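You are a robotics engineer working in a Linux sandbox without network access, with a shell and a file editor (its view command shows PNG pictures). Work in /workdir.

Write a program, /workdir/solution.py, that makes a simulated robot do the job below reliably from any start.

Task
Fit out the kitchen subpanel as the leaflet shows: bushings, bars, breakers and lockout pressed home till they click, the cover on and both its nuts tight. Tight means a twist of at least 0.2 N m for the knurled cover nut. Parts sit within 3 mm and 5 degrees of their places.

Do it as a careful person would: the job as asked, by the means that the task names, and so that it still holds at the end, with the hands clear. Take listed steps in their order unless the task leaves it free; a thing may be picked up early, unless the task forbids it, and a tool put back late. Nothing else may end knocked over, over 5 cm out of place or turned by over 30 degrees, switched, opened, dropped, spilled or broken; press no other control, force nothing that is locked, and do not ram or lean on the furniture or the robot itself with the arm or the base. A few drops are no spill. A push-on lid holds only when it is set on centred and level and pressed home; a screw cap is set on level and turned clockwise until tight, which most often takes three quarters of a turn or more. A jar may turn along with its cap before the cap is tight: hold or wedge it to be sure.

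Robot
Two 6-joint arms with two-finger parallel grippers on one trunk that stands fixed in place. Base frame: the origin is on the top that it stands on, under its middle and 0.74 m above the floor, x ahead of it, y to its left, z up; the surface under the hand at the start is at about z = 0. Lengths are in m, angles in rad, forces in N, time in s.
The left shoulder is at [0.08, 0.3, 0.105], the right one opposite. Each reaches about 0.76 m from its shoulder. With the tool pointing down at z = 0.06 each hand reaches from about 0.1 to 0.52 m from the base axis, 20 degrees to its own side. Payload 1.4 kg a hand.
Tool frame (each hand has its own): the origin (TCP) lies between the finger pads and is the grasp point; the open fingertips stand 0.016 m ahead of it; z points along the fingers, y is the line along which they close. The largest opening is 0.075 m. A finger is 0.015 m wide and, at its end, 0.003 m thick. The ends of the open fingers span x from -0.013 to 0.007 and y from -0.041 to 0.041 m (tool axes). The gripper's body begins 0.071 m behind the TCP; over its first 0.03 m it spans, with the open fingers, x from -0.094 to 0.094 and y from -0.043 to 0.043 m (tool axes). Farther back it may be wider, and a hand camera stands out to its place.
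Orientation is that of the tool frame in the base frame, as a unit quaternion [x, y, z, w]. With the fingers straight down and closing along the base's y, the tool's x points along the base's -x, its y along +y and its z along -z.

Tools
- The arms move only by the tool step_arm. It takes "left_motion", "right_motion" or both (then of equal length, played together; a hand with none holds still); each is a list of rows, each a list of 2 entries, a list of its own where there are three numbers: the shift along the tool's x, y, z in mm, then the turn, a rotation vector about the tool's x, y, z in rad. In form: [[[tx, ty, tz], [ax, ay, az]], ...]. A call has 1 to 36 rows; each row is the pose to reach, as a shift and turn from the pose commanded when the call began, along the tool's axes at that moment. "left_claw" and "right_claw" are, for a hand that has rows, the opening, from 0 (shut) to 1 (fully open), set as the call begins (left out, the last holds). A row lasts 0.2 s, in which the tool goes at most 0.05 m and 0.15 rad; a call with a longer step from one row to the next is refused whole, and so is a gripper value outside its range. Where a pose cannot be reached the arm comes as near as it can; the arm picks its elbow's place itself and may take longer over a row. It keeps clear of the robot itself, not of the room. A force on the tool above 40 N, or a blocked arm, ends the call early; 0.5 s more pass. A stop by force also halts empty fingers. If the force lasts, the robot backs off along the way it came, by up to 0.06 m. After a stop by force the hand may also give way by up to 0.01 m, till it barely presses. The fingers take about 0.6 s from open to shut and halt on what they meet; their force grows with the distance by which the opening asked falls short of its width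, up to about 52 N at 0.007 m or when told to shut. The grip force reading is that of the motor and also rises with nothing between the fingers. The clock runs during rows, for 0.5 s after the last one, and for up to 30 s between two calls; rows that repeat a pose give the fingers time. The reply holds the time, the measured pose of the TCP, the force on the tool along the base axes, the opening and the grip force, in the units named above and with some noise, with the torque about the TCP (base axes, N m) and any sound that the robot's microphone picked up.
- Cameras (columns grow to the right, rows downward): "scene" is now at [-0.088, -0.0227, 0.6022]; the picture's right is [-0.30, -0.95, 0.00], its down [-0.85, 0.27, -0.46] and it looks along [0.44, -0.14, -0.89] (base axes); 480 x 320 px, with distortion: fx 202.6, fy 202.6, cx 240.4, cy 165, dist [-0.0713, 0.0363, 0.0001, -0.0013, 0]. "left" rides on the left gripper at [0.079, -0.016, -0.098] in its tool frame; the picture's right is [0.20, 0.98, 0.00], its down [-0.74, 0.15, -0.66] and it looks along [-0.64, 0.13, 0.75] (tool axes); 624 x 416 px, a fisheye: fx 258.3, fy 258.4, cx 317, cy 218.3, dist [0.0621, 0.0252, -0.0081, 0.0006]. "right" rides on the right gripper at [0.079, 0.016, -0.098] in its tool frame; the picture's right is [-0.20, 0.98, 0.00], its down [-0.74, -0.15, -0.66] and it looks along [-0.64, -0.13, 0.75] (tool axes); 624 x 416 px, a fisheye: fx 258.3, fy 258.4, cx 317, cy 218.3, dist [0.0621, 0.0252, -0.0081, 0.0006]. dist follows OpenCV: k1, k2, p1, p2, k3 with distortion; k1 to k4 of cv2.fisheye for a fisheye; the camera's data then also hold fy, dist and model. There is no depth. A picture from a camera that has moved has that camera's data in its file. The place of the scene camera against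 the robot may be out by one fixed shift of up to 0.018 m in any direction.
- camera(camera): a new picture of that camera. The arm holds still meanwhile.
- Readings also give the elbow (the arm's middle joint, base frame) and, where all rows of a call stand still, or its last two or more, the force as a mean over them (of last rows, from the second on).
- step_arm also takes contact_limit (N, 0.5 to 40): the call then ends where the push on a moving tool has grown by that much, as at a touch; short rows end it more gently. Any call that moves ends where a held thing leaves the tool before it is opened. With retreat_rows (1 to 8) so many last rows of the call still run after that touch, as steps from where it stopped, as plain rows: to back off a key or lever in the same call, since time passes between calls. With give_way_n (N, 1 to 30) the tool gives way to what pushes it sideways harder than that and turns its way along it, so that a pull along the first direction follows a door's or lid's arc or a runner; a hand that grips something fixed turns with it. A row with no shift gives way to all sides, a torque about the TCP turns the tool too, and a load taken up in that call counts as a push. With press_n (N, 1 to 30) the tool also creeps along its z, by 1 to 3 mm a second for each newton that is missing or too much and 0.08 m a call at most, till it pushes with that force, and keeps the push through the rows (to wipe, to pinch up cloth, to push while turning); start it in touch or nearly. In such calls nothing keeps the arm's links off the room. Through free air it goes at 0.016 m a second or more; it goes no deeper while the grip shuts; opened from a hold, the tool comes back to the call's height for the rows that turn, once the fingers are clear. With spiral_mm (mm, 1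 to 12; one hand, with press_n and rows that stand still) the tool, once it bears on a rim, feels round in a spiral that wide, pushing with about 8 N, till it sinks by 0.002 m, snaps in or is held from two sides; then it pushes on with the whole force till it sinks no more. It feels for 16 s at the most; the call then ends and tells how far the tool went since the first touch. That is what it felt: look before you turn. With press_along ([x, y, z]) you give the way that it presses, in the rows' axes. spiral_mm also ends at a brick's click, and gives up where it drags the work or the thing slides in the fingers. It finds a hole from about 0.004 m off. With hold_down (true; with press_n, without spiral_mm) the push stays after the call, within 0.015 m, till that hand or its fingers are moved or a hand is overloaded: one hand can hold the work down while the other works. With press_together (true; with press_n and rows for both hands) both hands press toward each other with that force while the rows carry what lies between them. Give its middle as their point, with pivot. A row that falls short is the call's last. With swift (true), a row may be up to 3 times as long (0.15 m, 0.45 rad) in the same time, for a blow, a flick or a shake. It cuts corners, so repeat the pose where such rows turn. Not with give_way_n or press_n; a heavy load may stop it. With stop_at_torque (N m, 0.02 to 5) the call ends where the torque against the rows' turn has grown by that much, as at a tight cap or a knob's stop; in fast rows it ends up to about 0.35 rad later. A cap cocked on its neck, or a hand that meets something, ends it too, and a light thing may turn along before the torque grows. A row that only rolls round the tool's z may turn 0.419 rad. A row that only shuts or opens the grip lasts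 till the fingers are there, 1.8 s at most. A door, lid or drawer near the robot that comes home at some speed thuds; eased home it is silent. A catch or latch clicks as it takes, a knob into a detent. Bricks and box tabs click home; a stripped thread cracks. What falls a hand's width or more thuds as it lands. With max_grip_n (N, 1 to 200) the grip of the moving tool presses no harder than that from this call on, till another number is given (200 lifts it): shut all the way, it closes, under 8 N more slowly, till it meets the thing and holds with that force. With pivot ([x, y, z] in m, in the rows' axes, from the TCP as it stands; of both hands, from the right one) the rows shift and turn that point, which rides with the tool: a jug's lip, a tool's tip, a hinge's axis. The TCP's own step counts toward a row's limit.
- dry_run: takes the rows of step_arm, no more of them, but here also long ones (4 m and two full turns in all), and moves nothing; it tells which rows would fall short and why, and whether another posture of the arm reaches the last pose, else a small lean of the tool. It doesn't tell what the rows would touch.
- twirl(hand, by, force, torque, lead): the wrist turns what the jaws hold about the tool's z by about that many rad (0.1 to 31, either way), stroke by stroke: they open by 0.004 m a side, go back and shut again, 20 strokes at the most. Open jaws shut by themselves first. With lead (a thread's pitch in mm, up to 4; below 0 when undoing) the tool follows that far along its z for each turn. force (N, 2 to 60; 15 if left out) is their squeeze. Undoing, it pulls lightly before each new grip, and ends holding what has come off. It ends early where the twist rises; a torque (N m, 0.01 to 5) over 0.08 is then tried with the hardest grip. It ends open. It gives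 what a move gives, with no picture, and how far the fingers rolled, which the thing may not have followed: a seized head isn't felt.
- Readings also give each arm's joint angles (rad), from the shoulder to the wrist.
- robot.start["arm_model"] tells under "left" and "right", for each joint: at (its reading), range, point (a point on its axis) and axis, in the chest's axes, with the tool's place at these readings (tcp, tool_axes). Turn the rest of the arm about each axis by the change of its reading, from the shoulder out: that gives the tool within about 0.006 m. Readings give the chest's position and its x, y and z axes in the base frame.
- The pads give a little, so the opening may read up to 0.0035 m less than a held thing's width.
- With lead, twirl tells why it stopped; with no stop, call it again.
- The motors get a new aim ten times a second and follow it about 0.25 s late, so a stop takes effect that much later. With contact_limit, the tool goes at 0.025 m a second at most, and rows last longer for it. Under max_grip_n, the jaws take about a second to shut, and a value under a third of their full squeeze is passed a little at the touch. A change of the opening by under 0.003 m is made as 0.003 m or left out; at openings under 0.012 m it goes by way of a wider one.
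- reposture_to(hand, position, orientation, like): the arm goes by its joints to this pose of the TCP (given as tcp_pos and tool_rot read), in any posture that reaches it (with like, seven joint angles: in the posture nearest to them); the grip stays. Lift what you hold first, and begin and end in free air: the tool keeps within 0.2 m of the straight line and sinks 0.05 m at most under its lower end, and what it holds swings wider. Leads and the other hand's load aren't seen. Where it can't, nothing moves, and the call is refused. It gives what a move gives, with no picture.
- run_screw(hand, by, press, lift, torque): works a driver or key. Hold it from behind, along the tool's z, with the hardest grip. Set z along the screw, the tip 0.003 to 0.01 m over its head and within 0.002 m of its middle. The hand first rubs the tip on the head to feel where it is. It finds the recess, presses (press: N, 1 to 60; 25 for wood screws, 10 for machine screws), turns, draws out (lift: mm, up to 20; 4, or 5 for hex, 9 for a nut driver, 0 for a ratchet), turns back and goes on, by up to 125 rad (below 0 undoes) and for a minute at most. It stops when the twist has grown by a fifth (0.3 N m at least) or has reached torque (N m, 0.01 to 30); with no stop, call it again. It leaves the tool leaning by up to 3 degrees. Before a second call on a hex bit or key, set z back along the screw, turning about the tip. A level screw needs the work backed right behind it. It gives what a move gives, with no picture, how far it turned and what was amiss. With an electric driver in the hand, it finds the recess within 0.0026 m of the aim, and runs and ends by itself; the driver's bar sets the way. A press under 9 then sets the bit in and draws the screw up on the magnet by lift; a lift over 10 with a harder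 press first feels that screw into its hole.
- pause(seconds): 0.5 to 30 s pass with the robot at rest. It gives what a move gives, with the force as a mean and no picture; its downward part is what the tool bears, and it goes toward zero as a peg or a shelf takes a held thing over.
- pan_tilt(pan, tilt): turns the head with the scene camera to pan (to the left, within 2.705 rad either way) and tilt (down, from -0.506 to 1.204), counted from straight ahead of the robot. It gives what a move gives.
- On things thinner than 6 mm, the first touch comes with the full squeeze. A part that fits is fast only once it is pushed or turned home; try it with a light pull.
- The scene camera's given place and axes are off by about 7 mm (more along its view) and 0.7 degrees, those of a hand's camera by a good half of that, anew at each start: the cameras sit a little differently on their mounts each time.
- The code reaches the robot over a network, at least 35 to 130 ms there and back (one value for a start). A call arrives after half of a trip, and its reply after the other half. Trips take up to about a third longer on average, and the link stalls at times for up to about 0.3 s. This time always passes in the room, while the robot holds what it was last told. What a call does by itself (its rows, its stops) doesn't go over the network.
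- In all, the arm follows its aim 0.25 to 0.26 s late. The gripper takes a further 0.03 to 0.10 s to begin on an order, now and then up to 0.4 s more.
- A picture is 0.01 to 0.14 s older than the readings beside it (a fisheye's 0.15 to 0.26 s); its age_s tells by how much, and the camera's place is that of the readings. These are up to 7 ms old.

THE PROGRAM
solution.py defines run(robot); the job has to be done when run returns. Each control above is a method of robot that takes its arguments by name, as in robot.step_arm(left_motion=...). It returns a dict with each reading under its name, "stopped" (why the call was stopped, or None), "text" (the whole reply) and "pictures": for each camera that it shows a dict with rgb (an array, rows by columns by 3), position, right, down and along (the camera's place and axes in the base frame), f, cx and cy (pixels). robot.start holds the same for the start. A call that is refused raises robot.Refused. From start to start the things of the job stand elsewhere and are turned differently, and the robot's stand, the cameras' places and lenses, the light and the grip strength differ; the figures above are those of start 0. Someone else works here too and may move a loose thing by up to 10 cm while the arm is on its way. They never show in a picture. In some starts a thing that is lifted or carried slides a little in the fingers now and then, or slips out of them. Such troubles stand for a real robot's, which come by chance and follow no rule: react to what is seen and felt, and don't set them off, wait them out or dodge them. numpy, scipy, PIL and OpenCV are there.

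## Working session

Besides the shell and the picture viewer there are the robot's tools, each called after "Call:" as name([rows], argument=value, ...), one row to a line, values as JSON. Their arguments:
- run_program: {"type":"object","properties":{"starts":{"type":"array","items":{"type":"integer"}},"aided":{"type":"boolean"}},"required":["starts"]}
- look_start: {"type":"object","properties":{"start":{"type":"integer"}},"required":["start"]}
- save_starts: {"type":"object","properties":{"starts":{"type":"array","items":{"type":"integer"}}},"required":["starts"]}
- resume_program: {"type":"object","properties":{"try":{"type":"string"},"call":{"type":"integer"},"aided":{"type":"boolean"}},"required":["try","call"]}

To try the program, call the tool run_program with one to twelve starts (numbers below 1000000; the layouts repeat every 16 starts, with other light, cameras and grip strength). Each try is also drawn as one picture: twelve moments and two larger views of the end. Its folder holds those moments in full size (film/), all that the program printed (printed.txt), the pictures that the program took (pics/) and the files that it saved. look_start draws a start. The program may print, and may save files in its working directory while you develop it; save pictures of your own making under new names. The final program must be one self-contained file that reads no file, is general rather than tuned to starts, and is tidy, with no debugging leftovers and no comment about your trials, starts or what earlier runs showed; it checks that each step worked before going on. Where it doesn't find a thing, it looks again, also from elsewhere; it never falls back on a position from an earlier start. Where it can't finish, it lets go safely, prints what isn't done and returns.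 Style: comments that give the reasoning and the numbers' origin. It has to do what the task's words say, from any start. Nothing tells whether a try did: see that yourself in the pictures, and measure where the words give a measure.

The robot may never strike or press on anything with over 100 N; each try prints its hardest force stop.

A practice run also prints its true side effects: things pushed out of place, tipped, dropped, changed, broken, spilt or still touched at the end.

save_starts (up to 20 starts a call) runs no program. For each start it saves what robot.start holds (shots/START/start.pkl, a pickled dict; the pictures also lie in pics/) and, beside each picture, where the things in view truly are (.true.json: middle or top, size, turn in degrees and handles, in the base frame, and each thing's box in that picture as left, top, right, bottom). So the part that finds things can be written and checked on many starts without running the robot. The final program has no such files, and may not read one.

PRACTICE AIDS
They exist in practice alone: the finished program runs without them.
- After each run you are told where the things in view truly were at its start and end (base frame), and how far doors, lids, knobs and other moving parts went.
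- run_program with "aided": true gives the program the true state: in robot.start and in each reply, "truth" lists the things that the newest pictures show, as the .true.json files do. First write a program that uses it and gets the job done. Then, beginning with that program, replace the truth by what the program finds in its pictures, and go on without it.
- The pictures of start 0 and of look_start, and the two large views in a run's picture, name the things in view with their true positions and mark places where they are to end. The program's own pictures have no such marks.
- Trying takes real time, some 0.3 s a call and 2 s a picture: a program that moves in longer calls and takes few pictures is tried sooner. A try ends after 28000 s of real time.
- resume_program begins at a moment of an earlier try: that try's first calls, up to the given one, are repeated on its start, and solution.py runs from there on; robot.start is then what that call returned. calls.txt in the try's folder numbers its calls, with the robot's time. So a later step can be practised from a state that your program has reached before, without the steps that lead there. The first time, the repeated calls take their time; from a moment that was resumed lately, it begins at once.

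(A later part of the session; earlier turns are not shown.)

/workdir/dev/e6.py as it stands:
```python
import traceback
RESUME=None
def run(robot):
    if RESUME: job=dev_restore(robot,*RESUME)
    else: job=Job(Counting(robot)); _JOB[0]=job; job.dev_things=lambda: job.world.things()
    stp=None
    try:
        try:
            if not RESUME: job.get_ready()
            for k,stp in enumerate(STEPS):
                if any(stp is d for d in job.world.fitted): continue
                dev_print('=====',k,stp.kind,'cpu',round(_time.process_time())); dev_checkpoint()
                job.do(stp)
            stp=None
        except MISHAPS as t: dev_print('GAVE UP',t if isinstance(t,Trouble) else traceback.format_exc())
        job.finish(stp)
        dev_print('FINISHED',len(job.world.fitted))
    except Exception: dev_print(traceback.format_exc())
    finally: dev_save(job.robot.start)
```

```bash
cd /workdir; ls runs | tail -8; wc -l src/*.py; cat dev/res.sh dev/build.sh
```

```text
022_start33
023_start33
024_start101
024_start106
025_start114
025_start115
025_start120
025_start124
   162 src/a_geom.py
   199 src/b_shapes.py
   209 src/c_vision.py
   257 src/c_vision2.py
   208 src/d_body.py
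   205 src/e_arm.py
   122 src/f_route.py
   125 src/g_grasp.py
    86 src/g_tipped.py
   105 src/h_world.py
   137 src/i_job.py
   616 src/j_job.py
  2431 total
#!/bin/bash
# res.sh [run call] : development build, resuming from a checkpoint if given
cd /workdir; if [ -n "$1" ]; then sed "s/^RESUME=None/RESUME=('$1',$2)/" dev/e6.py > tmp/e6r.py; else cp dev/e6.py tmp/e6r.py; fi; dev/build.sh tmp/e6r.py
#!/bin/bash
# build.sh [extra files...] : development build
cd /workdir; cat src/*.py dev/devlog.py "$@" > solution.py; python -m py_compile solution.py
```

```bash
cd /workdir; cat src/i_job.py
```

```text
# ----------------------------------------------------------------------------
# Getting to know the place.
# ----------------------------------------------------------------------------

# Views of the box that exercise every joint: the point looked at (mm, box axes), the way the
# camera faces (degrees), its distance (m), and the hand's lean outward and sideways.
CALIBRATION_VIEWS = dict(
    right=[(-10, 0, 0, 0.27, 0, 0), (-10, 0, 85, 0.25, 0, 0), (0, 0, 30, 0.26, 0.5, 0.25), (-30, -30, -45, 0.22, 0, 0)],
    left=[(0, 30, -60, 0.28, 0, 0), (0, 30, -110, 0.26, 0, 0), (0, 40, -10, 0.26, 0, 0), (-20, 20, -55, 0.3, 0.6, 0.2)])
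PARKED_SWING = dict(right=-60 * DEG, left=40 * DEG)  # out of the other arm's way and of the scene camera's
CELLS = np.c_[grid(*(np.arange(a + 0.02, b, 0.02) for a, b in BENCH.T))]
CELLS = np.c_[CELLS, np.full(len(CELLS), 0.01)]


class Explorer:
    def __init__(self, robot):
        self.robot = robot
        self.right, self.left = self.arms = Arm(robot, "right"), Arm(robot, "left")
        self.world = World(self.arms)
        self.out = None  # the arm that is at work; the other one is parked
        self.last_seen = np.zeros(3)  # where the part at work was last known to be

    def obstacles(self, arm, but=None):
        other = self.left if arm is self.right else self.right
        return self.world.things(but) + [Thing("parked arm", flat(*other.chain.base[:2], PARKED_SWING[other.side]))]

    def parked(self, arm):
        return tucked(arm, np.r_[PARKED_SWING[arm.side], np.zeros(5)])

    def go(self, arm, goal, opening=None, but=None):
        """Through the air to the joint angles `goal`."""
        if self.out not in (None, arm):
            self.go(self.out, self.parked(self.out))
        self.out = arm
        hand = arm.hand(max(arm.opening, opening or 0), arm.held)
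        way = None if goal is None else route(arm, goal, self.obstacles(arm, but), hand)
        if way is None:
            raise Trouble(f"no clear way for the {arm.side} arm")
        arm.follow(way, opening, 0.6 if arm.held else 1.0)

    def scene_view(self, pan, tilt):
        self.robot.pan_tilt(pan=pan, tilt=tilt)
        pic = self.robot.camera(camera="scene")["pictures"]["scene"]
        return View(pic, camera_place(pic))

    def find_box(self):
        """The box and the leaflet, roughly, from the head.  Returns the view that showed them."""
        pic = self.robot.start["pictures"]["scene"]
        others = (self.scene_view(pan, tilt) for tilt in (1.1, 0.85) for pan in (-0.5, 0.0, 0.5))
        for view in itertools.chain([View(pic, camera_place(pic))], others):
            fit = self.world.first_sight_of_box(view, np.arange(-42, 43, 6) * DEG)
            if fit:
                self.world.box = Thing("box", flat(*fit.T[:2, 3], yaw_of(fit.T)))
                self.world.leaflet = Thing("leaflet", Finder(view).leaflet(self.world.box)[1])
                return view
        raise Trouble("the box isn't to be seen")

    def calibrate(self, arm):
        world, calibration = self.world, arm.calibration
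        view, fit = arm.find_fingers(arm.view_of(self.robot.start["pictures"][arm.side]))
        dev_print(arm.side, "fingers", fit.share)  #DEV
        if fit.share > 0.6:
            calibration.note_fingers(view, fit)
            calibration.refit(world.box.T)
        views = CALIBRATION_VIEWS[arm.side]
        for k, (x, y, yaw, distance, lean, side) in enumerate(views * 2):
            if k >= len(views) and len(calibration.sightings) >= 3:
                return
            point, distance = apply(world.box.T, (x * MM, y * MM, 0.02)), distance + 0.02 * (k >= len(views))
            goal = vantage(arm, point, yaw_of(world.box.T) + yaw * DEG, distance, self.obstacles(arm), lean, side)
            if goal is None:
                continue
            self.go(arm, goal)
            view = arm.look()
            if not calibration.sightings or world.see_box(arm, view) is None:
                fit = world.first_sight_of_box(view, yaw_of(world.box.T) + np.arange(-12, 13, 3) * DEG)
                dev_print("    first sight", fit and (round(fit.share, 2), twist_to(world.box.T, fit.T) * TW))  #DEV
                if fit:
                    calibration.note_box(arm.q, view, fit)
            calibration.refit(world.box.T)
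        if len(calibration.sightings) < 2:
            raise Trouble(f"the {arm.side} hand's camera doesn't find the box")

    def get_ready(self):
        world = self.world
        scene = self.find_box()
        dev_tag("cal")  #DEV
        self.out = self.left
        self.calibrate(self.right)
        # The arm tells better than the head where the box is, so all that the head saw moves along.
        shift = self.right.calibration.values[10:13] * (1, 1, 0)
        self.right.calibration.values[10:13] -= shift
        world.box.T, world.leaflet.T, scene.place = (shifted(T, -shift) for T in (world.box.T, world.leaflet.T, scene.place))
        self.calibrate(self.left)
        # The hands look first where the head sees something that is neither wood nor known.
        interest, shown = np.full(len(CELLS), 0.3), scene.shows(CELLS)
        uv = scene.pixel(CELLS[shown])
        wood = cv2.erode(Finder(scene).likeness("wood"), np.ones((5, 5)))[tuple(uv.round().astype(int).T[::-1])]
        interest[shown] = np.where(scene.trace(world.fixed(), uv).thing < 0, 1.03 - np.clip(2 * wood, 0, 1), 0.1)
        self.survey(interest, world.missing, 16)

    def stations(self, arm):
        """Places to look at the bench from, each with the cells that it shows well."""
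        pic = self.robot.start["pictures"][arm.side]
        for swing, radius, turn in itertools.product(np.arange(-80, 61, 14) * DEG, (0.17, 0.3, 0.43, 0.56), (0, -0.8, 0.8)):
            point = arm.chain.base + (radius * math.cos(swing), radius * math.sin(swing), 0.02)
            q = vantage(arm, point, swing + turn, 0.26, self.obstacles(arm)) if on_bench(point[:2]) else None
            if q is not None:
                view = arm.view_of(pic, q)
                shown = view.shows(CELLS) & (np.linalg.norm(CELLS - view.place[:3, 3], axis=1) < 0.34)
                shown[shown] = view.trace(self.world.fixed(), view.pixel(CELLS[shown])).thing < 0
                yield arm, q, shown

    def seek(self, kind):
        """Looks for a part that is lost, first round where it last was."""
        near = np.exp(-0.5 * (np.linalg.norm((CELLS - self.last_seen)[:, :2], axis=1) / 0.07) ** 2)
        self.survey(0.02 + near, lambda: kind in self.world.missing(), 12)

    def survey(self, interest, wanted, most):
        """Looks from wherever most of the interesting cells show, till nothing is wanted any more."""
        dev_tag("survey")  #DEV
        stations = [station for arm in self.arms if not arm.held for station in self.stations(arm)]
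        for _ in range(most):
            if not wanted() or not stations:
                return
            gains = [interest[shown].sum() / (1 + 0.3 * abs(q[0] - arm.q[0]) + 0.3 * abs(q[5]) + 1.5 * (arm is not self.out))
                     for arm, q, shown in stations]
            arm, q, shown = stations.pop(int(np.argmax(gains)))
            try:
                self.go(arm, q, FULL_OPENING)
            except Trouble:
                continue
            self.world.update(arm.look())
            interest[shown] *= 0.2
            dev_print("survey", arm.side, q.round(2), "missing", self.world.missing())  #DEV
```

```bash
cd /workdir; cat src/j_job.py
```

```text
# ----------------------------------------------------------------------------
# Taking and setting down.
# ----------------------------------------------------------------------------

PADS = pose(UP * 12 * MM)  # where the pads bear on a part, in tool axes
GRIPPED = np.r_[np.array([1.5, 0.7, 0.7]) * MM, np.array([0.5, 0.5, 0.7]) * DEG]  # sigmas of a part's pose as it is gripped
SLIP = np.r_[np.array([0.9, 0.4, 3.5]) * MM, np.array([0.7, 3.5, 0.7]) * DEG]     # and of a slide, about PADS
CARRY = CRUISE - 15 * MM   # a part's foot at this height is above the breakers that stand about
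# To rake a part in, the hand lies on its side, which keeps the camera off the bench: the lean (rad),
# and the opening that lifts the hand's body clear while the lower finger does the work.
RAKES = [(0.0, 0.0), (0.3, 0.0), (0.6, 0.0), (0.7, 0.0), (0.8, 0.0), (0.9, 0.025), (1.0, 0.05), (1.1, FULL_OPENING)]


def holds(arm, grip):
    return -4.5 < arm.opening / MM - grip.width < 4.0  # the pads give by up to 3.5 mm


def tips_height(T, opening):
    return apply(T, np.vstack(finger_points(opening)))[:, 2].min()


class Handler(Explorer):
    def look_aside(self, part):
        """Looks at a part in a tight spot from wherever it shows best, and keeps its pose against the box."""
        world, others = self.world, self.world.things(part)
        stations = [(arm, q) for arm in self.arms for yaw in np.arange(0, 360, 20) * DEG
                    if (q := vantage(arm, part.middle, yaw, 0.2, self.obstacles(arm))) is not None]
        if not stations:
            return
        arm, q = max(stations, key=lambda s: (1 + 0.3 * (s[0] is self.out))
                     * len(s[0].view_of(self.robot.start["pictures"][s[0].side], s[1]).outline(part, others)[0]))
        self.go(arm, q, FULL_OPENING)
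        view = arm.look()
        world.update(view)
        box = world.see_box(arm, view) if part.seen_in is view else None
        if box is not None:
            T, sight = inv(box) @ part.T, (part.middle - view.place[:3, 3]) @ box[:3, :3]
            part.by_box = T if world.in_box(part) else shifted(T, -sight * part.at(T).foot / sight[2])  # both stand on the bench
            part.T = settled(part.kind, world.box.T @ part.by_box)
            dev_print("  aside", T[:3, 3], part.by_box[:3, 3])  #DEV

    def locate(self, arm, part):
        """Looks, and tells whether the part's pose is now known in this view: by itself, or by way of the box."""
        view, before = arm.look(), part.T
        self.world.update(view)
        if part not in self.world.loose:
            raise Trouble(f"the {part.kind} isn't where it was")
        if part.seen_in is not view:
            box = None if part.by_box is None else self.world.see_box(arm, view)
            if box is None:
                dev_print("  UNSEEN", part.kind)  #DEV
                return False
            part.T = settled(part.kind, box @ part.by_box)
        if not MARKS[part.kind].period and part.T[2, 2] * before[2, 2] > 0.999:  # a round part's turn means nothing
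            part.T = pose(part.T[:3, 3], before[:3, :3])
        return True

    def hover(self, arm, part, then):
        """Chooses a grasp and looks from high above it and again from close by, since the part may
        have been moved.  Returns the grasp, and how far above it the hand is."""
        grasp, unseen = None, 0
        for _ in range(8):
            before = part.T
            if grasp is None:
                grasp, height = best_grasp(arm, part, self.obstacles(arm, part), then), None
                if grasp is None:
                    raise Trouble(f"the {part.kind} can't be gripped where it is")
            grip, T = grasp.grip, part.T @ grasp.reach
            opening, high = opening_for(grip, grip.play), max(CRUISE - part.foot - grip.low * MM, (grip.top - grip.low + 14) * MM)
            low = high if high < 55 * MM else (grip.top - grip.low + 14) * MM
            if height is None:
                try:
                    self.go(arm, above(arm, T, high), max(opening, WIDE))
                except Trouble:
                    part.shunned.append(T)
                    raise
                height = high
            else:
                arm.free_move(climb(arm, T, height, low))
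                height = low
            if not self.locate(arm, part):
                part.shunned.append(T)
                grasp, unseen = None, unseen + 1
                if unseen == 2:
                    self.look_aside(part)
                continue
            shift = twist_to(before, part.T)
            dev_print("  pick", arm.side, part.kind, round(height / MM), (shift * TW).round(1), "z", round(part.foot / MM, 1), "cost", round(grasp.cost, 2), "lean", round(np.arccos(-grasp.hold[2, 2]), 2), round(norm(twist_to(grasp.hold, grasp.reach)[3:]), 2), "play", grip.play, grip.x)  #DEV
            if norm(shift[:3]) > 15 * MM or norm(shift[3:]) > 10 * DEG \
                    or awkwardness(arm, part.T @ grasp.reach, opening, self.obstacles(arm, part), margin=0.3) == np.inf:
                grasp = None
            elif height == low:
                return grasp, height
        self.world.loose = [other for other in self.world.loose if other is not part]
        raise Trouble(f"the {part.kind} can't be made out")

    def feel_bench(self, arm, part, T, opening):
        """One picture tells a small part's distance only to some mm.  A light touch on the bench
        beside it tells its height, and with that where along the line of sight it is."""
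        drop = tips_height(T, opening) - part.foot
        if abs(part.foot) > 12 * MM or awkwardness(arm, raised(T, -drop), opening, self.obstacles(arm, part), margin=0.3) == np.inf:
            return
        arm.line(raised(T, 10 * MM - drop), pace=0.3, rest=0)
        arm.touch(4, 19 * MM)
        rise = tips_height(arm.T, opening) - part.foot
        dev_print("  bench", round(rise / MM, 1), arm.force)  #DEV
        if abs(rise) > 8.5 * MM:
            self.back_off(arm, opening)
            raise Trouble(f"the fingers don't get down beside the {part.kind}")
        sight = part.middle - part.seen_in.place[:3, 3]
        part.T = shifted(part.T, sight * rise / sight[2])

    def grip_part(self, arm, part, grasp, height):
        """From that height above the grasp, goes down and shuts the fingers.  Returns the pose aimed at."""
        grip, T = grasp.grip, part.T @ grasp.reach
        opening, start = opening_for(grip, grip.play), (grip.top - grip.low + 5) * MM
        arm.free_move(climb(arm, T, height, start), opening, rest=0)
        arm.settle(arm.calibration.tool(above(arm, T, start)), TIPS, 1.0 * MM)
        if grip.low < 16 and part.kind != "cover":
            self.feel_bench(arm, part, T, opening)
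        T = raised(part.T @ grasp.reach, 6 * MM * grip.rests)
        arm.line(T, pace=0.3, rest=0)
        arm.settle(T, TIPS, 0.8 * MM)
        if grip.rests:
            arm.touch(4, 12 * MM)
        dev_print("  at grasp", (arm.T[:3, 3] - (part.T @ grasp.reach)[:3, 3]).round(4) * 1000, arm.force)  #DEV
        arm.grip(0.0, max_grip_n=200)
        dev_print("  gripped", round(arm.opening / MM, 1), grip.width, (arm.T[:3, 3] - (part.T @ grasp.reach)[:3, 3]).round(4) * 1000, arm.force)  #DEV
        if not holds(arm, grip):
            self.back_off(arm, opening)
            raise Trouble(f"the fingers missed the {part.kind}")
        return T

    def pick(self, arm, part, then):
        """Grips a part and lifts it.  `then` tells for each grasp the cost of what is to follow."""
        dev_tag("pick")  #DEV
        self.last_seen = part.middle
        try:
            grasp, height = self.hover(arm, part, then)
            T = self.grip_part(arm, part, grasp, height)
        except Trouble:
            part.shunned.append(arm.T)
            raise
        self.world.loose.remove(part)
        # The pads centre the part between them; along them it stays where the hand came to stand.
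        hold = grasp.hold if grasp.grip.rests else moved(grasp.hold, twist_to(T, arm.T) * (1, 0, 1, 0, 1, 0))
        arm.held, arm.grasp, self.last_seen = Thing(part.kind, inv(hold)), grasp, part.middle
        shown = self.note_hold(arm)
        arm.free_move(climb(arm, arm.T, 0, max(CARRY - part.foot, 20 * MM), arm.held.T[:3, 3]), rest=0)
        if not shown:
            self.note_hold(arm)

    def note_hold(self, arm):
        """Keeps how the part looks in the fingers, best while it still stands where it was seen.
        Returns whether most of it showed."""
        view, pads, part = arm.look(), arm.T @ PADS, arm.held.at(arm.T @ arm.held.T)
        fit = view.fit(part, self.world.things(), spread_for(arm.held.T, GRIPPED), (4, 3, 2, 2))
        dev_print("    hold", round(fit.share, 2), fit.count, (twist_to(pads, fit.T @ inv(part.T) @ pads) * TW).round(1))  #DEV
        if fit.share > 0.6 and fit.count >= 25:
            part.T = fit.T
        P, *looks = view.edges_on(part, self.world.things())
        arm.held.T, arm.as_gripped = inv(arm.T) @ part.T, (inv(pads) @ part.T, [apply(inv(pads) @ part.T, P)] + looks)
        return fit.count >= 0.6 * len(view.outline(part, [])[0])

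    def see_held(self, arm, view):
        """Measures how far the part has slid along the pads or turned between them since it was gripped."""
        if not holds(arm, arm.grasp.grip):
            raise Trouble(f"the {arm.held.kind} has slipped out")
        (first, edges), pads = arm.as_gripped, arm.T @ PADS

        def outline(T):
            shown = view.shows(apply(T, edges[0]))
            return [column[shown] for column in edges]

        fit = view.adjust(arm.T @ arm.held.T @ inv(first), SLIP, outline, (2, 2))
        wide = max((view.adjust(moved(pads, np.array(guess) * SLIP), SLIP, outline, (10, 6, 4, 2, 2))
                    for guess in ((0, 0, 0, 0, 0, 0), (0, 0, 2, 0, 0, 0), (0, 0, 0, 0, 2, 0), (0, 0, 0, 0, -2, 0))), key=lambda f: f.share)
        dev_print("    held", fit.count, *(f"{f.share:.2f} {(twist_to(pads, f.T) * TW)[[0, 2, 4]].round(1)}" for f in (fit, wide)), round(arm.opening / MM, 1))  #DEV
        fit = wide if wide.share > fit.share + 0.05 else fit
        if fit.share < 0.4:
            raise Trouble(f"the {arm.held.kind} isn't seen in the fingers")
        # Under a pixel is the measure's own scatter.
        motion = np.linalg.norm(view.pixel(apply(fit.T, edges[0])) - view.pixel(apply(pads, edges[0])), axis=1).mean()
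        arm.held.T = inv(arm.T) @ (fit.T if motion > 1.0 else pads) @ first
        if motion > 1.0: dev_print("    SLID", round(motion, 1), (twist_to(pads, fit.T) * TW)[[0, 2, 4]].round(1))  #DEV

    def back_off(self, arm, opening):
        """Lets go and rises straight up."""
        arm.held = None
        arm.grip(opening)
        arm.free_move(climb(arm, arm.T, 0, max(25 * MM, CRUISE + 5 * MM - apply(arm.T, TIPS)[2])))

    def free_spots(self, outline, near):
        """Poses on the bench, nearest to a point first, with a finger's room all round these points."""
        things = self.world.things()
        sides = [np.linspace(a, b, 2 + int((b - a) / 0.016)) for a, b in zip(outline.min(0)[:2], outline.max(0)[:2])]
        skirt = np.pad(grid(*sides), ((0, 0), (0, 2)), constant_values=0.012)
        spots = CELLS[on_bench(CELLS[:, :2] + 0.06) & on_bench(CELLS[:, :2] - 0.06)]
        feet = np.array([arm.chain.base for arm in self.arms] + [SHAPES["mast"].middle * (1, 1, 0)])  # a hand needs room by these
        spots = [spot for spot in spots if spot[0] > 0.13 and np.linalg.norm(feet - spot, axis=1).min() > 0.18]
        for (x, y, _), yaw in itertools.product(sorted(spots, key=lambda spot: norm(spot[:2] - near[:2])), sorted(range(-150, 181, 30), key=abs)):
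            if clearance(placed(T := flat(x, y, yaw * DEG), skirt), things) > 0.016:
                yield T

    def plan_setting_down(self, arm, then):
        """The held part's poses as it is let go and after that: as nearly upright as can be, and easy for the right hand."""
        kind, grasp, hold, best = arm.held.kind, arm.grasp, inv(arm.held.T), (np.inf, None, None)
        between = (self.world.box.T[:3, 3] + arm.chain.base) / 2
        options = RELEASES[kind][:1] if grasp.grip.yaws else itertools.chain(
            *(releases_for(arm, kind, T, grasp.grip) for T in (hold, grasp.hold)))
        for release in itertools.islice(options, 6):
            outline, tried = np.vstack([apply(T, arm.held.shape.points) for T in (release.T, release.rest)]), 0
            for T in self.free_spots(outline, between):
                hand, there = T @ release.T @ hold, Thing(kind, T @ release.rest)
                folded = max(0, -1.8 - arm.solve(hand)[2])  # with the elbow bent much more, the wrist meets the arm's base
                cost = folded + awkwardness(arm, hand, opening_for(grasp.grip, 6), self.obstacles(arm), 15 * MM) if folded < 0.4 else np.inf
                if cost < best[0] and above(arm, hand, CARRY, arm.held.middle) is not None \
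                        and (again := best_grasp(self.right, there, self.obstacles(self.right), ferrying if there.tipped else then, best[0] - cost)):
                    best = (cost + again.cost, T @ release.T, there.T)
                tried += best[0] < np.inf
                if best[0] < 0.45 + 1.8 * there.tipped or tried > 900:
                    break
            if best[0] < np.inf:
                dev_print("  set down at", best[1][:3, 3], "up", best[1][2, :3].round(2), round(best[0], 2), arm.solve(best[1] @ hold).round(2))  #DEV
                return best[1:]
        raise Trouble(f"there is no room to set the {kind} down")

    def set_down(self, arm, then):
        dev_tag("set down")  #DEV
        kind, grip, foot = arm.held.kind, arm.grasp.grip, arm.held.middle
        place, rest = self.plan_setting_down(arm, then)
        self.go(arm, above(arm, place @ inv(arm.held.T), CARRY, foot))
        view = arm.look()
        try:
            self.see_held(arm, view)
        except Trouble:  # however it hangs in the fingers, it is best off on the bench
            if not holds(arm, grip):
                raise
        self.world.update(view, [arm.held.at(arm.T @ arm.held.T)])
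        T = place @ inv(arm.held.T)
        if clearance(placed(T, arm.hand(held=arm.held)), self.world.loose) < 3 * MM or not clears_bench(arm.hand(), raised(T, 8 * MM)):
            raise Trouble(f"something is in the {kind}'s way")
        arm.free_move(climb(arm, T, CARRY, 12 * MM, foot))
        arm.touch(4, 24 * MM)
        dev_print("  down", (twist_to(place, arm.T @ arm.held.T) * TW).round(1), arm.force)  #DEV
        arm.look()  #DEV
        part = Thing(kind, shifted(rest, (arm.T @ arm.held.T - place)[:3, 3]))
        part.facing, part.unsure = 1.0, not grip.yaws
        self.world.loose.append(part)
        if abs(T[2, 1]) > 0.4:  # a bar that leans on the lower finger sinks with it, and then slides off it
            arm.held = None
            for opening in np.linspace(arm.opening, FULL_OPENING, 5)[1:]:
< truncated lines 255-331 >
...flat(0, 0, -facing(grasp.hold)) @ grasp.hold
            key = (grasp.grip, tuple(hold.round(4).ravel()))
            if key not in known:  # a pinch is only for turning a part over, and a nut is turned about the tool's z
                known[key] = np.inf if not grasp.grip.yaws or step.kind == "nut" and hold[2, 2] > -0.999 else best_place(
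                    self.right, step.kind, hold, grasp.grip, places, self.obstacles(self.right), step.stops[-1])[0]
            return known[key]
        return cost

    def fetch(self, step):
        """Gets a part for this step into the right hand, by way of a nearer spot if need be."""
        world, then = self.world, self.cost_of_fitting(step)
        ways = [(self.right, then), (self.right, ferrying), (self.left, ferrying)]
        looked = False
        for _ in range(6):
            if not world.of_kind(step.kind):
                self.seek(step.kind)
            # One that has come to lie in the box would be in the way of the others.
            parts = [part for part in world.of_kind(step.kind) if world.in_box(part)] or world.of_kind(step.kind)
            if not parts:
                raise Trouble(f"no {step.kind} is to be seen")
            plans = [(grasp.cost, part, arm, after) for part in parts for arm, after in ways
                     if (grasp := best_grasp(arm, part, self.obstacles(arm, part), after))]
            if plans:
                _, part, arm, after = min(plans, key=lambda plan: plan[0])
                self.pick(arm, part, after)
                if after is then:
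                    return
                part = self.set_down(arm, then)
                if not part.tipped:
                    return self.pick(self.right, part, then)
                continue
            self.last_seen = parts[0].middle
            if not looked:  # a few mm may make the difference
                for part in parts:
                    self.look_aside(part)
                looked = True
                continue
            rakes = [(norm(part.middle - arm.chain.base), arm, part) for part in parts
                     for arm in self.arms if part.kind in LOW_PARTS and self.plan_rake(arm, part)]
            if not rakes:
                break
            self.rake(*min(rakes, key=lambda plan: plan[0])[1:])
        world.loose = [part for part in world.loose if part.kind != step.kind]  # they may have been seen wrongly
        raise Trouble(f"no {step.kind} is within reach")

    def align(self, step):
        """Brings the held part to just above its seat.  One picture shows both it and the box, so
        what is left of the calibration's error drops out.  Returns where the seat seems to be."""
        arm, world = self.right, self.world
        dev_tag("align")  #DEV
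        places = same_places(step.kind, world.box.T @ step.seat)
        cost, seat = best_place(arm, step.kind, inv(arm.held.T), arm.grasp.grip, places, self.obstacles(arm), step.stops[-1], 0.3)
        if cost == np.inf:
            raise Trouble(f"the {step.kind} can't be fitted as it is held")
        in_box, height = inv(world.box.T) @ seat, step.stops[0]
        self.go(arm, above(arm, seat @ inv(arm.held.T), height, arm.held.T[:3, 3]))
        for stop in step.stops:
            if stop != height:
                arm.free_move(climb(arm, seat @ inv(arm.held.T), height, stop, arm.held.T[:3, 3], 0.3))
                height = stop
            for _ in range(3):
                view = arm.look()
                self.see_held(arm, view)
                box = world.see_box(arm, view, [arm.held.at(arm.T @ arm.held.T)])
                if box is None:
                    raise Trouble("the box isn't seen")
                seat, foot = box @ in_box, arm.held.T[:3, 3]
                off = twist_to(raised(seat, stop), arm.T @ arm.held.T)
                dev_print("  align", step.kind, round(stop / MM), (off * TW).round(1))  #DEV
                goal = above(arm, seat @ inv(arm.held.T), stop, foot)
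                if goal is None:
                    raise Trouble(f"the {step.kind}'s seat is out of reach as it is held")
                arm.settle(arm.calibration.tool(goal), foot, 0.5 * MM)
                if norm(off[:2]) < (2.5 if stop == step.stops[-1] else 5) * MM:
                    break
        return seat

    def lower_into(self, step, seat):
        """Lowers the part till it bears on something.  If that is a rim, it is lifted and tried a little to the
        side: the wrist is too soft to slide it there.  Returns where the seat is found to be.
        Every rim is 7.5 mm or more above the seat, or 5 mm above the start of a nut's thread."""
        arm, down, stop = self.right, -seat[:3, 2], step.stops[-1]
        dev_tag("press")  #DEV
        # The camera is least sure of the way that it faces, most of all along a bar.
        aside = flat(0, 0, facing(arm.T))[:3, :2] * (3.5 if step.kind in BARS else 2.2, 1.8) * MM
        place = seat
        for peck in PECKS:
            arm.touch(10 if step.kind in BARS else 5, stop + 4 * MM, down)
            if step.kind in BARS:  # with one end on the rim it tips between the pads
                self.see_held(arm, arm.look())
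            off = twist_to(seat, arm.T @ arm.held.T)
            dev_print("  lowered", "(0, 0)" if place is seat else tuple(((place - seat)[:2, 3] / MM).round(1).tolist()), (off * TW).round(1), arm.force)  #DEV
            tipped = norm(off[3:5]) > 2.2 * DEG
            if arm.snapped or off[2] < (THREAD + 2.5 * MM if step.kind == "nut" else 5 * MM) and not tipped:
                return place
            if off[2] > stop - 0.5 * MM:
                raise Trouble(f"the {step.kind} meets something too soon")
            arm.look()  #DEV
            if step.kind in BARS and tipped:
                place = place @ pose((0, -np.sign(off[3]) * 2.5 * MM, 0))  # toward its low end
            else:
                place = shifted(seat, aside @ peck)
            height = max(stop, off[2] + 3.5 * MM)
            arm.line(raised(arm.T, height - off[2]), rest=0)
            T = raised(place @ inv(arm.held.T), height)
            arm.line(T, rest=0)
            arm.settle(T, arm.held.T[:3, 3], 0.5 * MM)
        raise Trouble(f"the {step.kind} doesn't go in")

    def press_till_it_snaps(self, seat):
        """Pushes ever harder.  The controller's push ends at 30 N and a catch may need 45 N, so the
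        last of it comes from aiming deeper, which the robot's own force stop bounds."""
        arm, down = self.right, -seat[:3, 2]
        for force in (14, 21, 30):
            if not arm.snapped:
                arm.press(force, arm.still(1.4), down)
                dev_print("  press", force, ((arm.T[:3, 3] - seat[:3, 3]) * 1000).round(1), arm.force, round(arm.opening / MM, 1))  #DEV
        for _ in range(3):
            if arm.snapped or arm.nudge(2 * MM * down):
                break
            dev_print("  nudge", ((arm.T[:3, 3] - seat[:3, 3]) * 1000).round(1), arm.force)  #DEV

    def press_from_above(self, step, seat):
        """With the fingertips on its top the part is free to find its own way down."""
        arm, grip = self.right, PRESSES[step.kind]
        dev_tag("press top")  #DEV
        options = [(lean + awkwardness(arm, T, opening_for(grip, 0), self.obstacles(arm), 12 * MM), T) for yaw in grip.yaws
                   for lean in (0, 0.15, 0.3) for T in [seat @ grasp_of(grip, yaw * DEG, lean, 0).hold]]
        cost, T = min(options, key=lambda option: option[0])
        if cost == np.inf:
            raise Trouble(f"the fingers don't get at the {step.kind}'s top")
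        self.go(arm, above(arm, T, 25 * MM), opening_for(grip, 0))
        arm.free_move(climb(arm, T, 25 * MM, 9 * MM, pace=0.3), rest=0)
        arm.settle(raised(T, 9 * MM), TIPS)
        arm.touch(5, 12 * MM)
        dev_print("  on top", (arm.T[:3, 3] - T[:3, 3]).round(4) * 1000, arm.force)  #DEV
        self.press_till_it_snaps(seat)
        arm.touch(3)
        self.back_off(arm, arm.opening)

    def tighten(self, seat):
        """Turns the nut clockwise, stroke by stroke, till it twice running resists with 0.33 N m: well over
        the 0.2 N m asked.  Under a 40 N grip the fingers would ride over the knurl at 0.7 N m."""
        arm = self.right
        dev_tag("tighten")  #DEV
        foot, opening = arm.held.T[:3, 3], opening_for(arm.grasp.grip, 7)
        first = arm.T
        axis = flat(*apply(first, foot)[:2])
        middle = facing(first) - arm.q[5]  # the way the hand faces in the middle of its roll
        # After the first stroke the fingertips stay 5.5 mm above the cover, and the nut sinks between them.
        later = seat[2, 3] + 5.5 * MM - tips_height(first, opening)

        def at(turn, rise):
            return raised(axis @ flat(0, 0, middle + turn - facing(first)) @ inv(axis) @ first, rise)

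        def rows(a, b, rises, step):
            n = 2 + int(abs(b - a) / step)
            return [arm.solve(at(*pair)) for pair in np.linspace((a, rises[0]), (b, rises[1]), n)[1:]] + [arm.solve(at(b, rises[1]))]

        arm.bias, rises, stops = np.zeros(6), (-1 * MM, -2 * MM), 0
        for _ in range(18):  # the thread's six turns take ten strokes
            began = wrap(facing(arm.T) - middle)
            stopped = arm.play(rows(began, -STROKE / 2, rises, 0.06 if stops else 0.135), stop_at_torque=0.33)
            ended = wrap(facing(arm.T) - middle)
            dev_print("  stroke", round(began, 2), round(ended, 2), (apply(inv(seat) @ arm.T, foot) * 1000).round(1), arm.force, arm.reply["right_torque"], round(arm.opening / MM, 1))  #DEV
            if stopped and "torque" not in stopped:
                break
            stops = stops + 1 if stopped else 0
            if stops > 1 and began - ended < 0.7:
                return True
            if not stopped or ended < 0.8 - STROKE / 2:
                rises = (later + 0.6 * MM, later - 0.6 * MM)
                arm.grip(opening, 0.6)
                arm.play(rows(ended, STROKE / 2, (rises[1], rises[0]), 0.35), swift=True)
                arm.settle(at(STROKE / 2, rises[0]), foot, 1.5 * MM)
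                arm.grip(0.0, 1.0, max_grip_n=40)
                if not holds(arm, arm.grasp.grip):
                    break
        return False

    def see_seated(self, step):
        """The part as it is seen at its seat, or None; and where the seat seems to be."""
        dev_tag("check")  #DEV
        arm, world = self.right, self.world
        seat = world.box.T @ step.seat
        for turn in (None, 0, 60, -60):
            if turn is not None:
                goal = vantage(arm, seat[:3, 3], yaw_of(seat) + turn * DEG, 0.2, self.obstacles(arm) + [Thing(step.kind, seat)])
                if goal is None:
                    continue
                self.go(arm, goal)
            view = arm.look()
            box = world.see_box(arm, view, [Thing(step.kind, world.box.T @ step.seat)])
            if box is not None:
                seat = box @ step.seat
                fit = view.fit(Thing(step.kind, seat), [world.box.at(box)], spread_of(3, 4, 2, 3), (8, 5, 3, 2))
                dev_print("  check", round(fit.share, 2), fit.count, (twist_to(seat, fit.T) * TW).round(1))  #DEV
                if fit.share > 0.5 and fit.count >= FEW:
                    return Thing(step.kind, fit.T), seat
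        return None, seat

    def fit_part(self, step):
        arm, world = self.right, self.world
        if not arm.held:
            self.fetch(step)
        arm.snapped, seat = False, self.align(step)
        dev_checkpoint("aligned")  #DEV
        seat = self.lower_into(step, seat)
        if step.kind == "nut":
            fast = self.tighten(seat)
        else:
            if step.kind in PRESSES:
                self.press_till_it_snaps(seat)
            arm.touch(3, down=-seat[:3, 2])
        self.back_off(arm, opening_for(arm.grasp.grip, RELEASE))
        part, seat = self.see_seated(step)
        if step.kind in PRESSES and part and not arm.snapped:
            self.press_from_above(step, seat)
            part, seat = self.see_seated(step)
        off = twist_to(seat, part.T) if part else np.full(6, np.inf)
        in_place = norm(off[:2]) < 3.5 * MM and off[2] < 6 * MM and norm(off[3:5]) < 5 * DEG
        if not (arm.snapped if step.kind in PRESSES else in_place and (step.kind != "nut" or fast)):
            if part:
                world.loose.append(part)
            self.last_seen = seat[:3, 3]
            raise Trouble(f"the {step.kind} isn't home")
        dev_print("  DONE", step.kind, "in place", int(in_place))  #DEV
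        world.add_to_box(step)
        arm.calibration.refit(world.box.T)

    def recover(self, step, keep):
        """After a trouble: gets the hand up, and empty unless it may keep the part for another try."""
        arm, self.world.upset = self.out, True
        dev_tag("recover")  #DEV
        arm.look()  #DEV
        if arm.held and holds(arm, arm.grasp.grip):
            part = arm.held.at(arm.T @ arm.held.T)
            arm.free_move(climb(arm, arm.T, 0, max(10 * MM, CARRY - part.foot), arm.held.middle))
            if not keep or arm is not self.right or not arm.grasp.grip.yaws:
                self.set_down(arm, self.cost_of_fitting(step))
            return
        slipped = arm.held
        self.back_off(arm, max(arm.opening, 20 * MM) + 4 * MM)
        self.world.update(arm.look())
        if slipped:  # till it is found it may be in the way of anything
            self.last_seen = arm.T[:3, 3]
            self.seek(slipped.kind)

    def do(self, step):
        """After a trouble the same hold gets a second try; then the part is set down and taken anew."""
        for attempt in range(ATTEMPTS):
            try:
                if attempt:
                    dev_checkpoint("trouble")  #DEV
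                    self.recover(step, keep=attempt % 2 == 1)
                return self.fit_part(step)
            except MISHAPS as trouble:
                dev_trouble(trouble)  #DEV
                why = trouble
        raise Trouble(why)

    def finish(self, step):
        """Sets down what is still held, and takes the hands clear."""
        for _ in range(3):
            try:
                if step:
                    self.recover(step, keep=False)
                return self.go(self.out, self.parked(self.out))
            except MISHAPS as trouble:
                dev_trouble(trouble)  #DEV
                print(f"The {self.out.side} arm didn't get clear: {trouble}.")


def run(robot):
    job, step = Job(robot), None
    try:
        job.get_ready()
        for step in STEPS:
            job.do(step)
        step = None
        print("All parts are in, the cover is on, both nuts are tight and the lockout is on.")
    except MISHAPS as trouble:
        left = STEPS[len(job.world.fitted):]
        print(f"Stopped, as {trouble}.  Not fitted: {', '.join(step.kind for step in left)}.")
    if job.out:
        job.finish(step)
```

```bash
cd /workdir; sed -n 250,335p src/j_job.py
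```

```text
        part.facing, part.unsure = 1.0, not grip.yaws
        self.world.loose.append(part)
        if abs(T[2, 1]) > 0.4:  # a bar that leans on the lower finger sinks with it, and then slides off it
            arm.held = None
            for opening in np.linspace(arm.opening, FULL_OPENING, 5)[1:]:
                arm.grip(opening, 0.4)
                arm.look()  #DEV
            arm.line(shifted(arm.T, -np.sign(T[2, 1]) * unit(T[:3, 1] * (1, 1, 0)) * 25 * MM), pace=0.15)
            arm.look()  #DEV
        self.back_off(arm, max(arm.opening, opening_for(grip, 6)))
        return part

    def plan_rake(self, arm, part):
        """The hand's pose with a fingertip just behind the part, that fingertip, the opening and the way to go; or None."""
        others, out = self.obstacles(arm, part), np.r_[outward(arm, part.middle), 0]
        body = np.c_[apply(part.T, part.shape.points), np.zeros(len(part.shape.points))]
        needed = min(5 * MM, clearance(body, others) - 0.3 * MM)
        turns = sorted(np.arange(-165, 181, 15) * DEG, key=abs)
        for under, turn, length in itertools.product((1.6, np.inf), turns, (0.06, 0.09, 0.04)):  # best to an easy grasp
            back = rot(UP * turn) @ out
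            way = -length * back
            if min(clearance(body + np.r_[way * f, 0], others) for f in (0.1, 0.25, 0.5, 0.75, 1)) < needed:
                continue
            behind = part.middle + back * (((body[:, :3] - part.middle) @ back).max() + 5 * MM)
            behind[2] = body[:, 2].max() - 4 * MM
            for x, (lean, opening), side in itertools.product((0, 4 * MM), RAKES, (1, -1)):
                R = hand_down(math.atan2(back[1], back[0]) + side * np.pi / 2, lean * back[:2])
                tip = np.array([x, -np.sign(R[2, 1]) * (opening / 2 + FINGER[0, 4]), TIP])
                T = pose(behind - R @ tip, R)
                if all(awkwardness(arm, shifted(T, way * f), opening, others, 10 * MM) < np.inf for f in (0, 0.5, 1)) \
                        and above(arm, T, CARRY, tip) is not None:
                    there = part.at(shifted(part.T, way))
                    if any(best_grasp(hand, there, self.obstacles(hand, part), ferrying, under) for hand in self.arms):
                        return T, tip, opening, way
                    break
        return None

    def rake(self, arm, part):
        """Draws a low part that no grip gets at to where one does, under a fingertip that bears lightly on its far edge."""
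        dev_tag("rake")  #DEV
        self.last_seen = part.middle
        for height in (CARRY, 25 * MM, None):
            plan = self.plan_rake(arm, part)
            if plan is None:
                raise Trouble(f"the {part.kind} can't be drawn out")
            T, tip, opening, way = plan
            dev_print("  rake", arm.side, part.T[:3, 3], arm.solve(T).round(2), tip, opening, way)  #DEV
            if height:
                self.go(arm, above(arm, T, height, tip), opening)
                self.locate(arm, part)
        arm.line(raised(T, 9 * MM), opening)
        arm.settle(raised(T, 9 * MM), tip)
        arm.touch(4, 18 * MM)
        dev_print("  rake on", ((apply(arm.T, tip) - apply(T, tip)) * 1000).round(1), arm.force)  #DEV
        arm.look()  #DEV
        start = arm.calibration.tool(arm.chain.solve(arm.aim) - arm.bias)
        arm.press(3, arm.rows_to(shifted(start, way), 0.12))
        dev_print("  raked", ((apply(arm.T, tip) - apply(T, tip)) * 1000).round(1), arm.force)  #DEV
        arm.look()  #DEV
        part.T, part.by_box, part.shunned = shifted(part.T, way), None, []
        self.back_off(arm, opening)
        self.world.update(arm.look())


# ----------------------------------------------------------------------------
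# Doing the job.
# ----------------------------------------------------------------------------

ATTEMPTS = 8
MISHAPS = (Trouble, ValueError, IndexError, cv2.error)  # a fit on a useless picture may also fail in the numbers
STROKE = 225 * DEG  # as far as the wrist rolls, and five of the eight flats as which a nut's knurl grips
PECKS = [(1, 0), (-1, 0), (0, 1), (0, -1), (2, 0), (-2, 0), (1, 1), (-1, -1), (1, -1), (-1, 1), (0, 0)]
THREAD = 6 * MM     # a nut that is set on its stud stands this far above the cover; a turn takes it down 1 mm


class Job(Handler):
    def cost_of_fitting(self, step):
        """For the right hand: a function from a grasp to the cost of fitting the part with it."""
        known, places = {}, same_places(step.kind, self.world.box.T @ step.seat)

        def cost(grasp):
            hold = grasp.hold if MARKS[step.kind].period else flat(0, 0, -facing(grasp.hold)) @ grasp.hold
            key = (grasp.grip, tuple(hold.round(4).ravel()))
            if key not in known:  # a pinch is only for turning a part over, and a nut is turned about the tool's z
                known[key] = np.inf if not grasp.grip.yaws or step.kind == "nut" and hold[2, 2] > -0.999 else best_place(
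                    self.right, step.kind, hold, grasp.grip, places, self.obstacles(self.right), step.stops[-1])[0]
```

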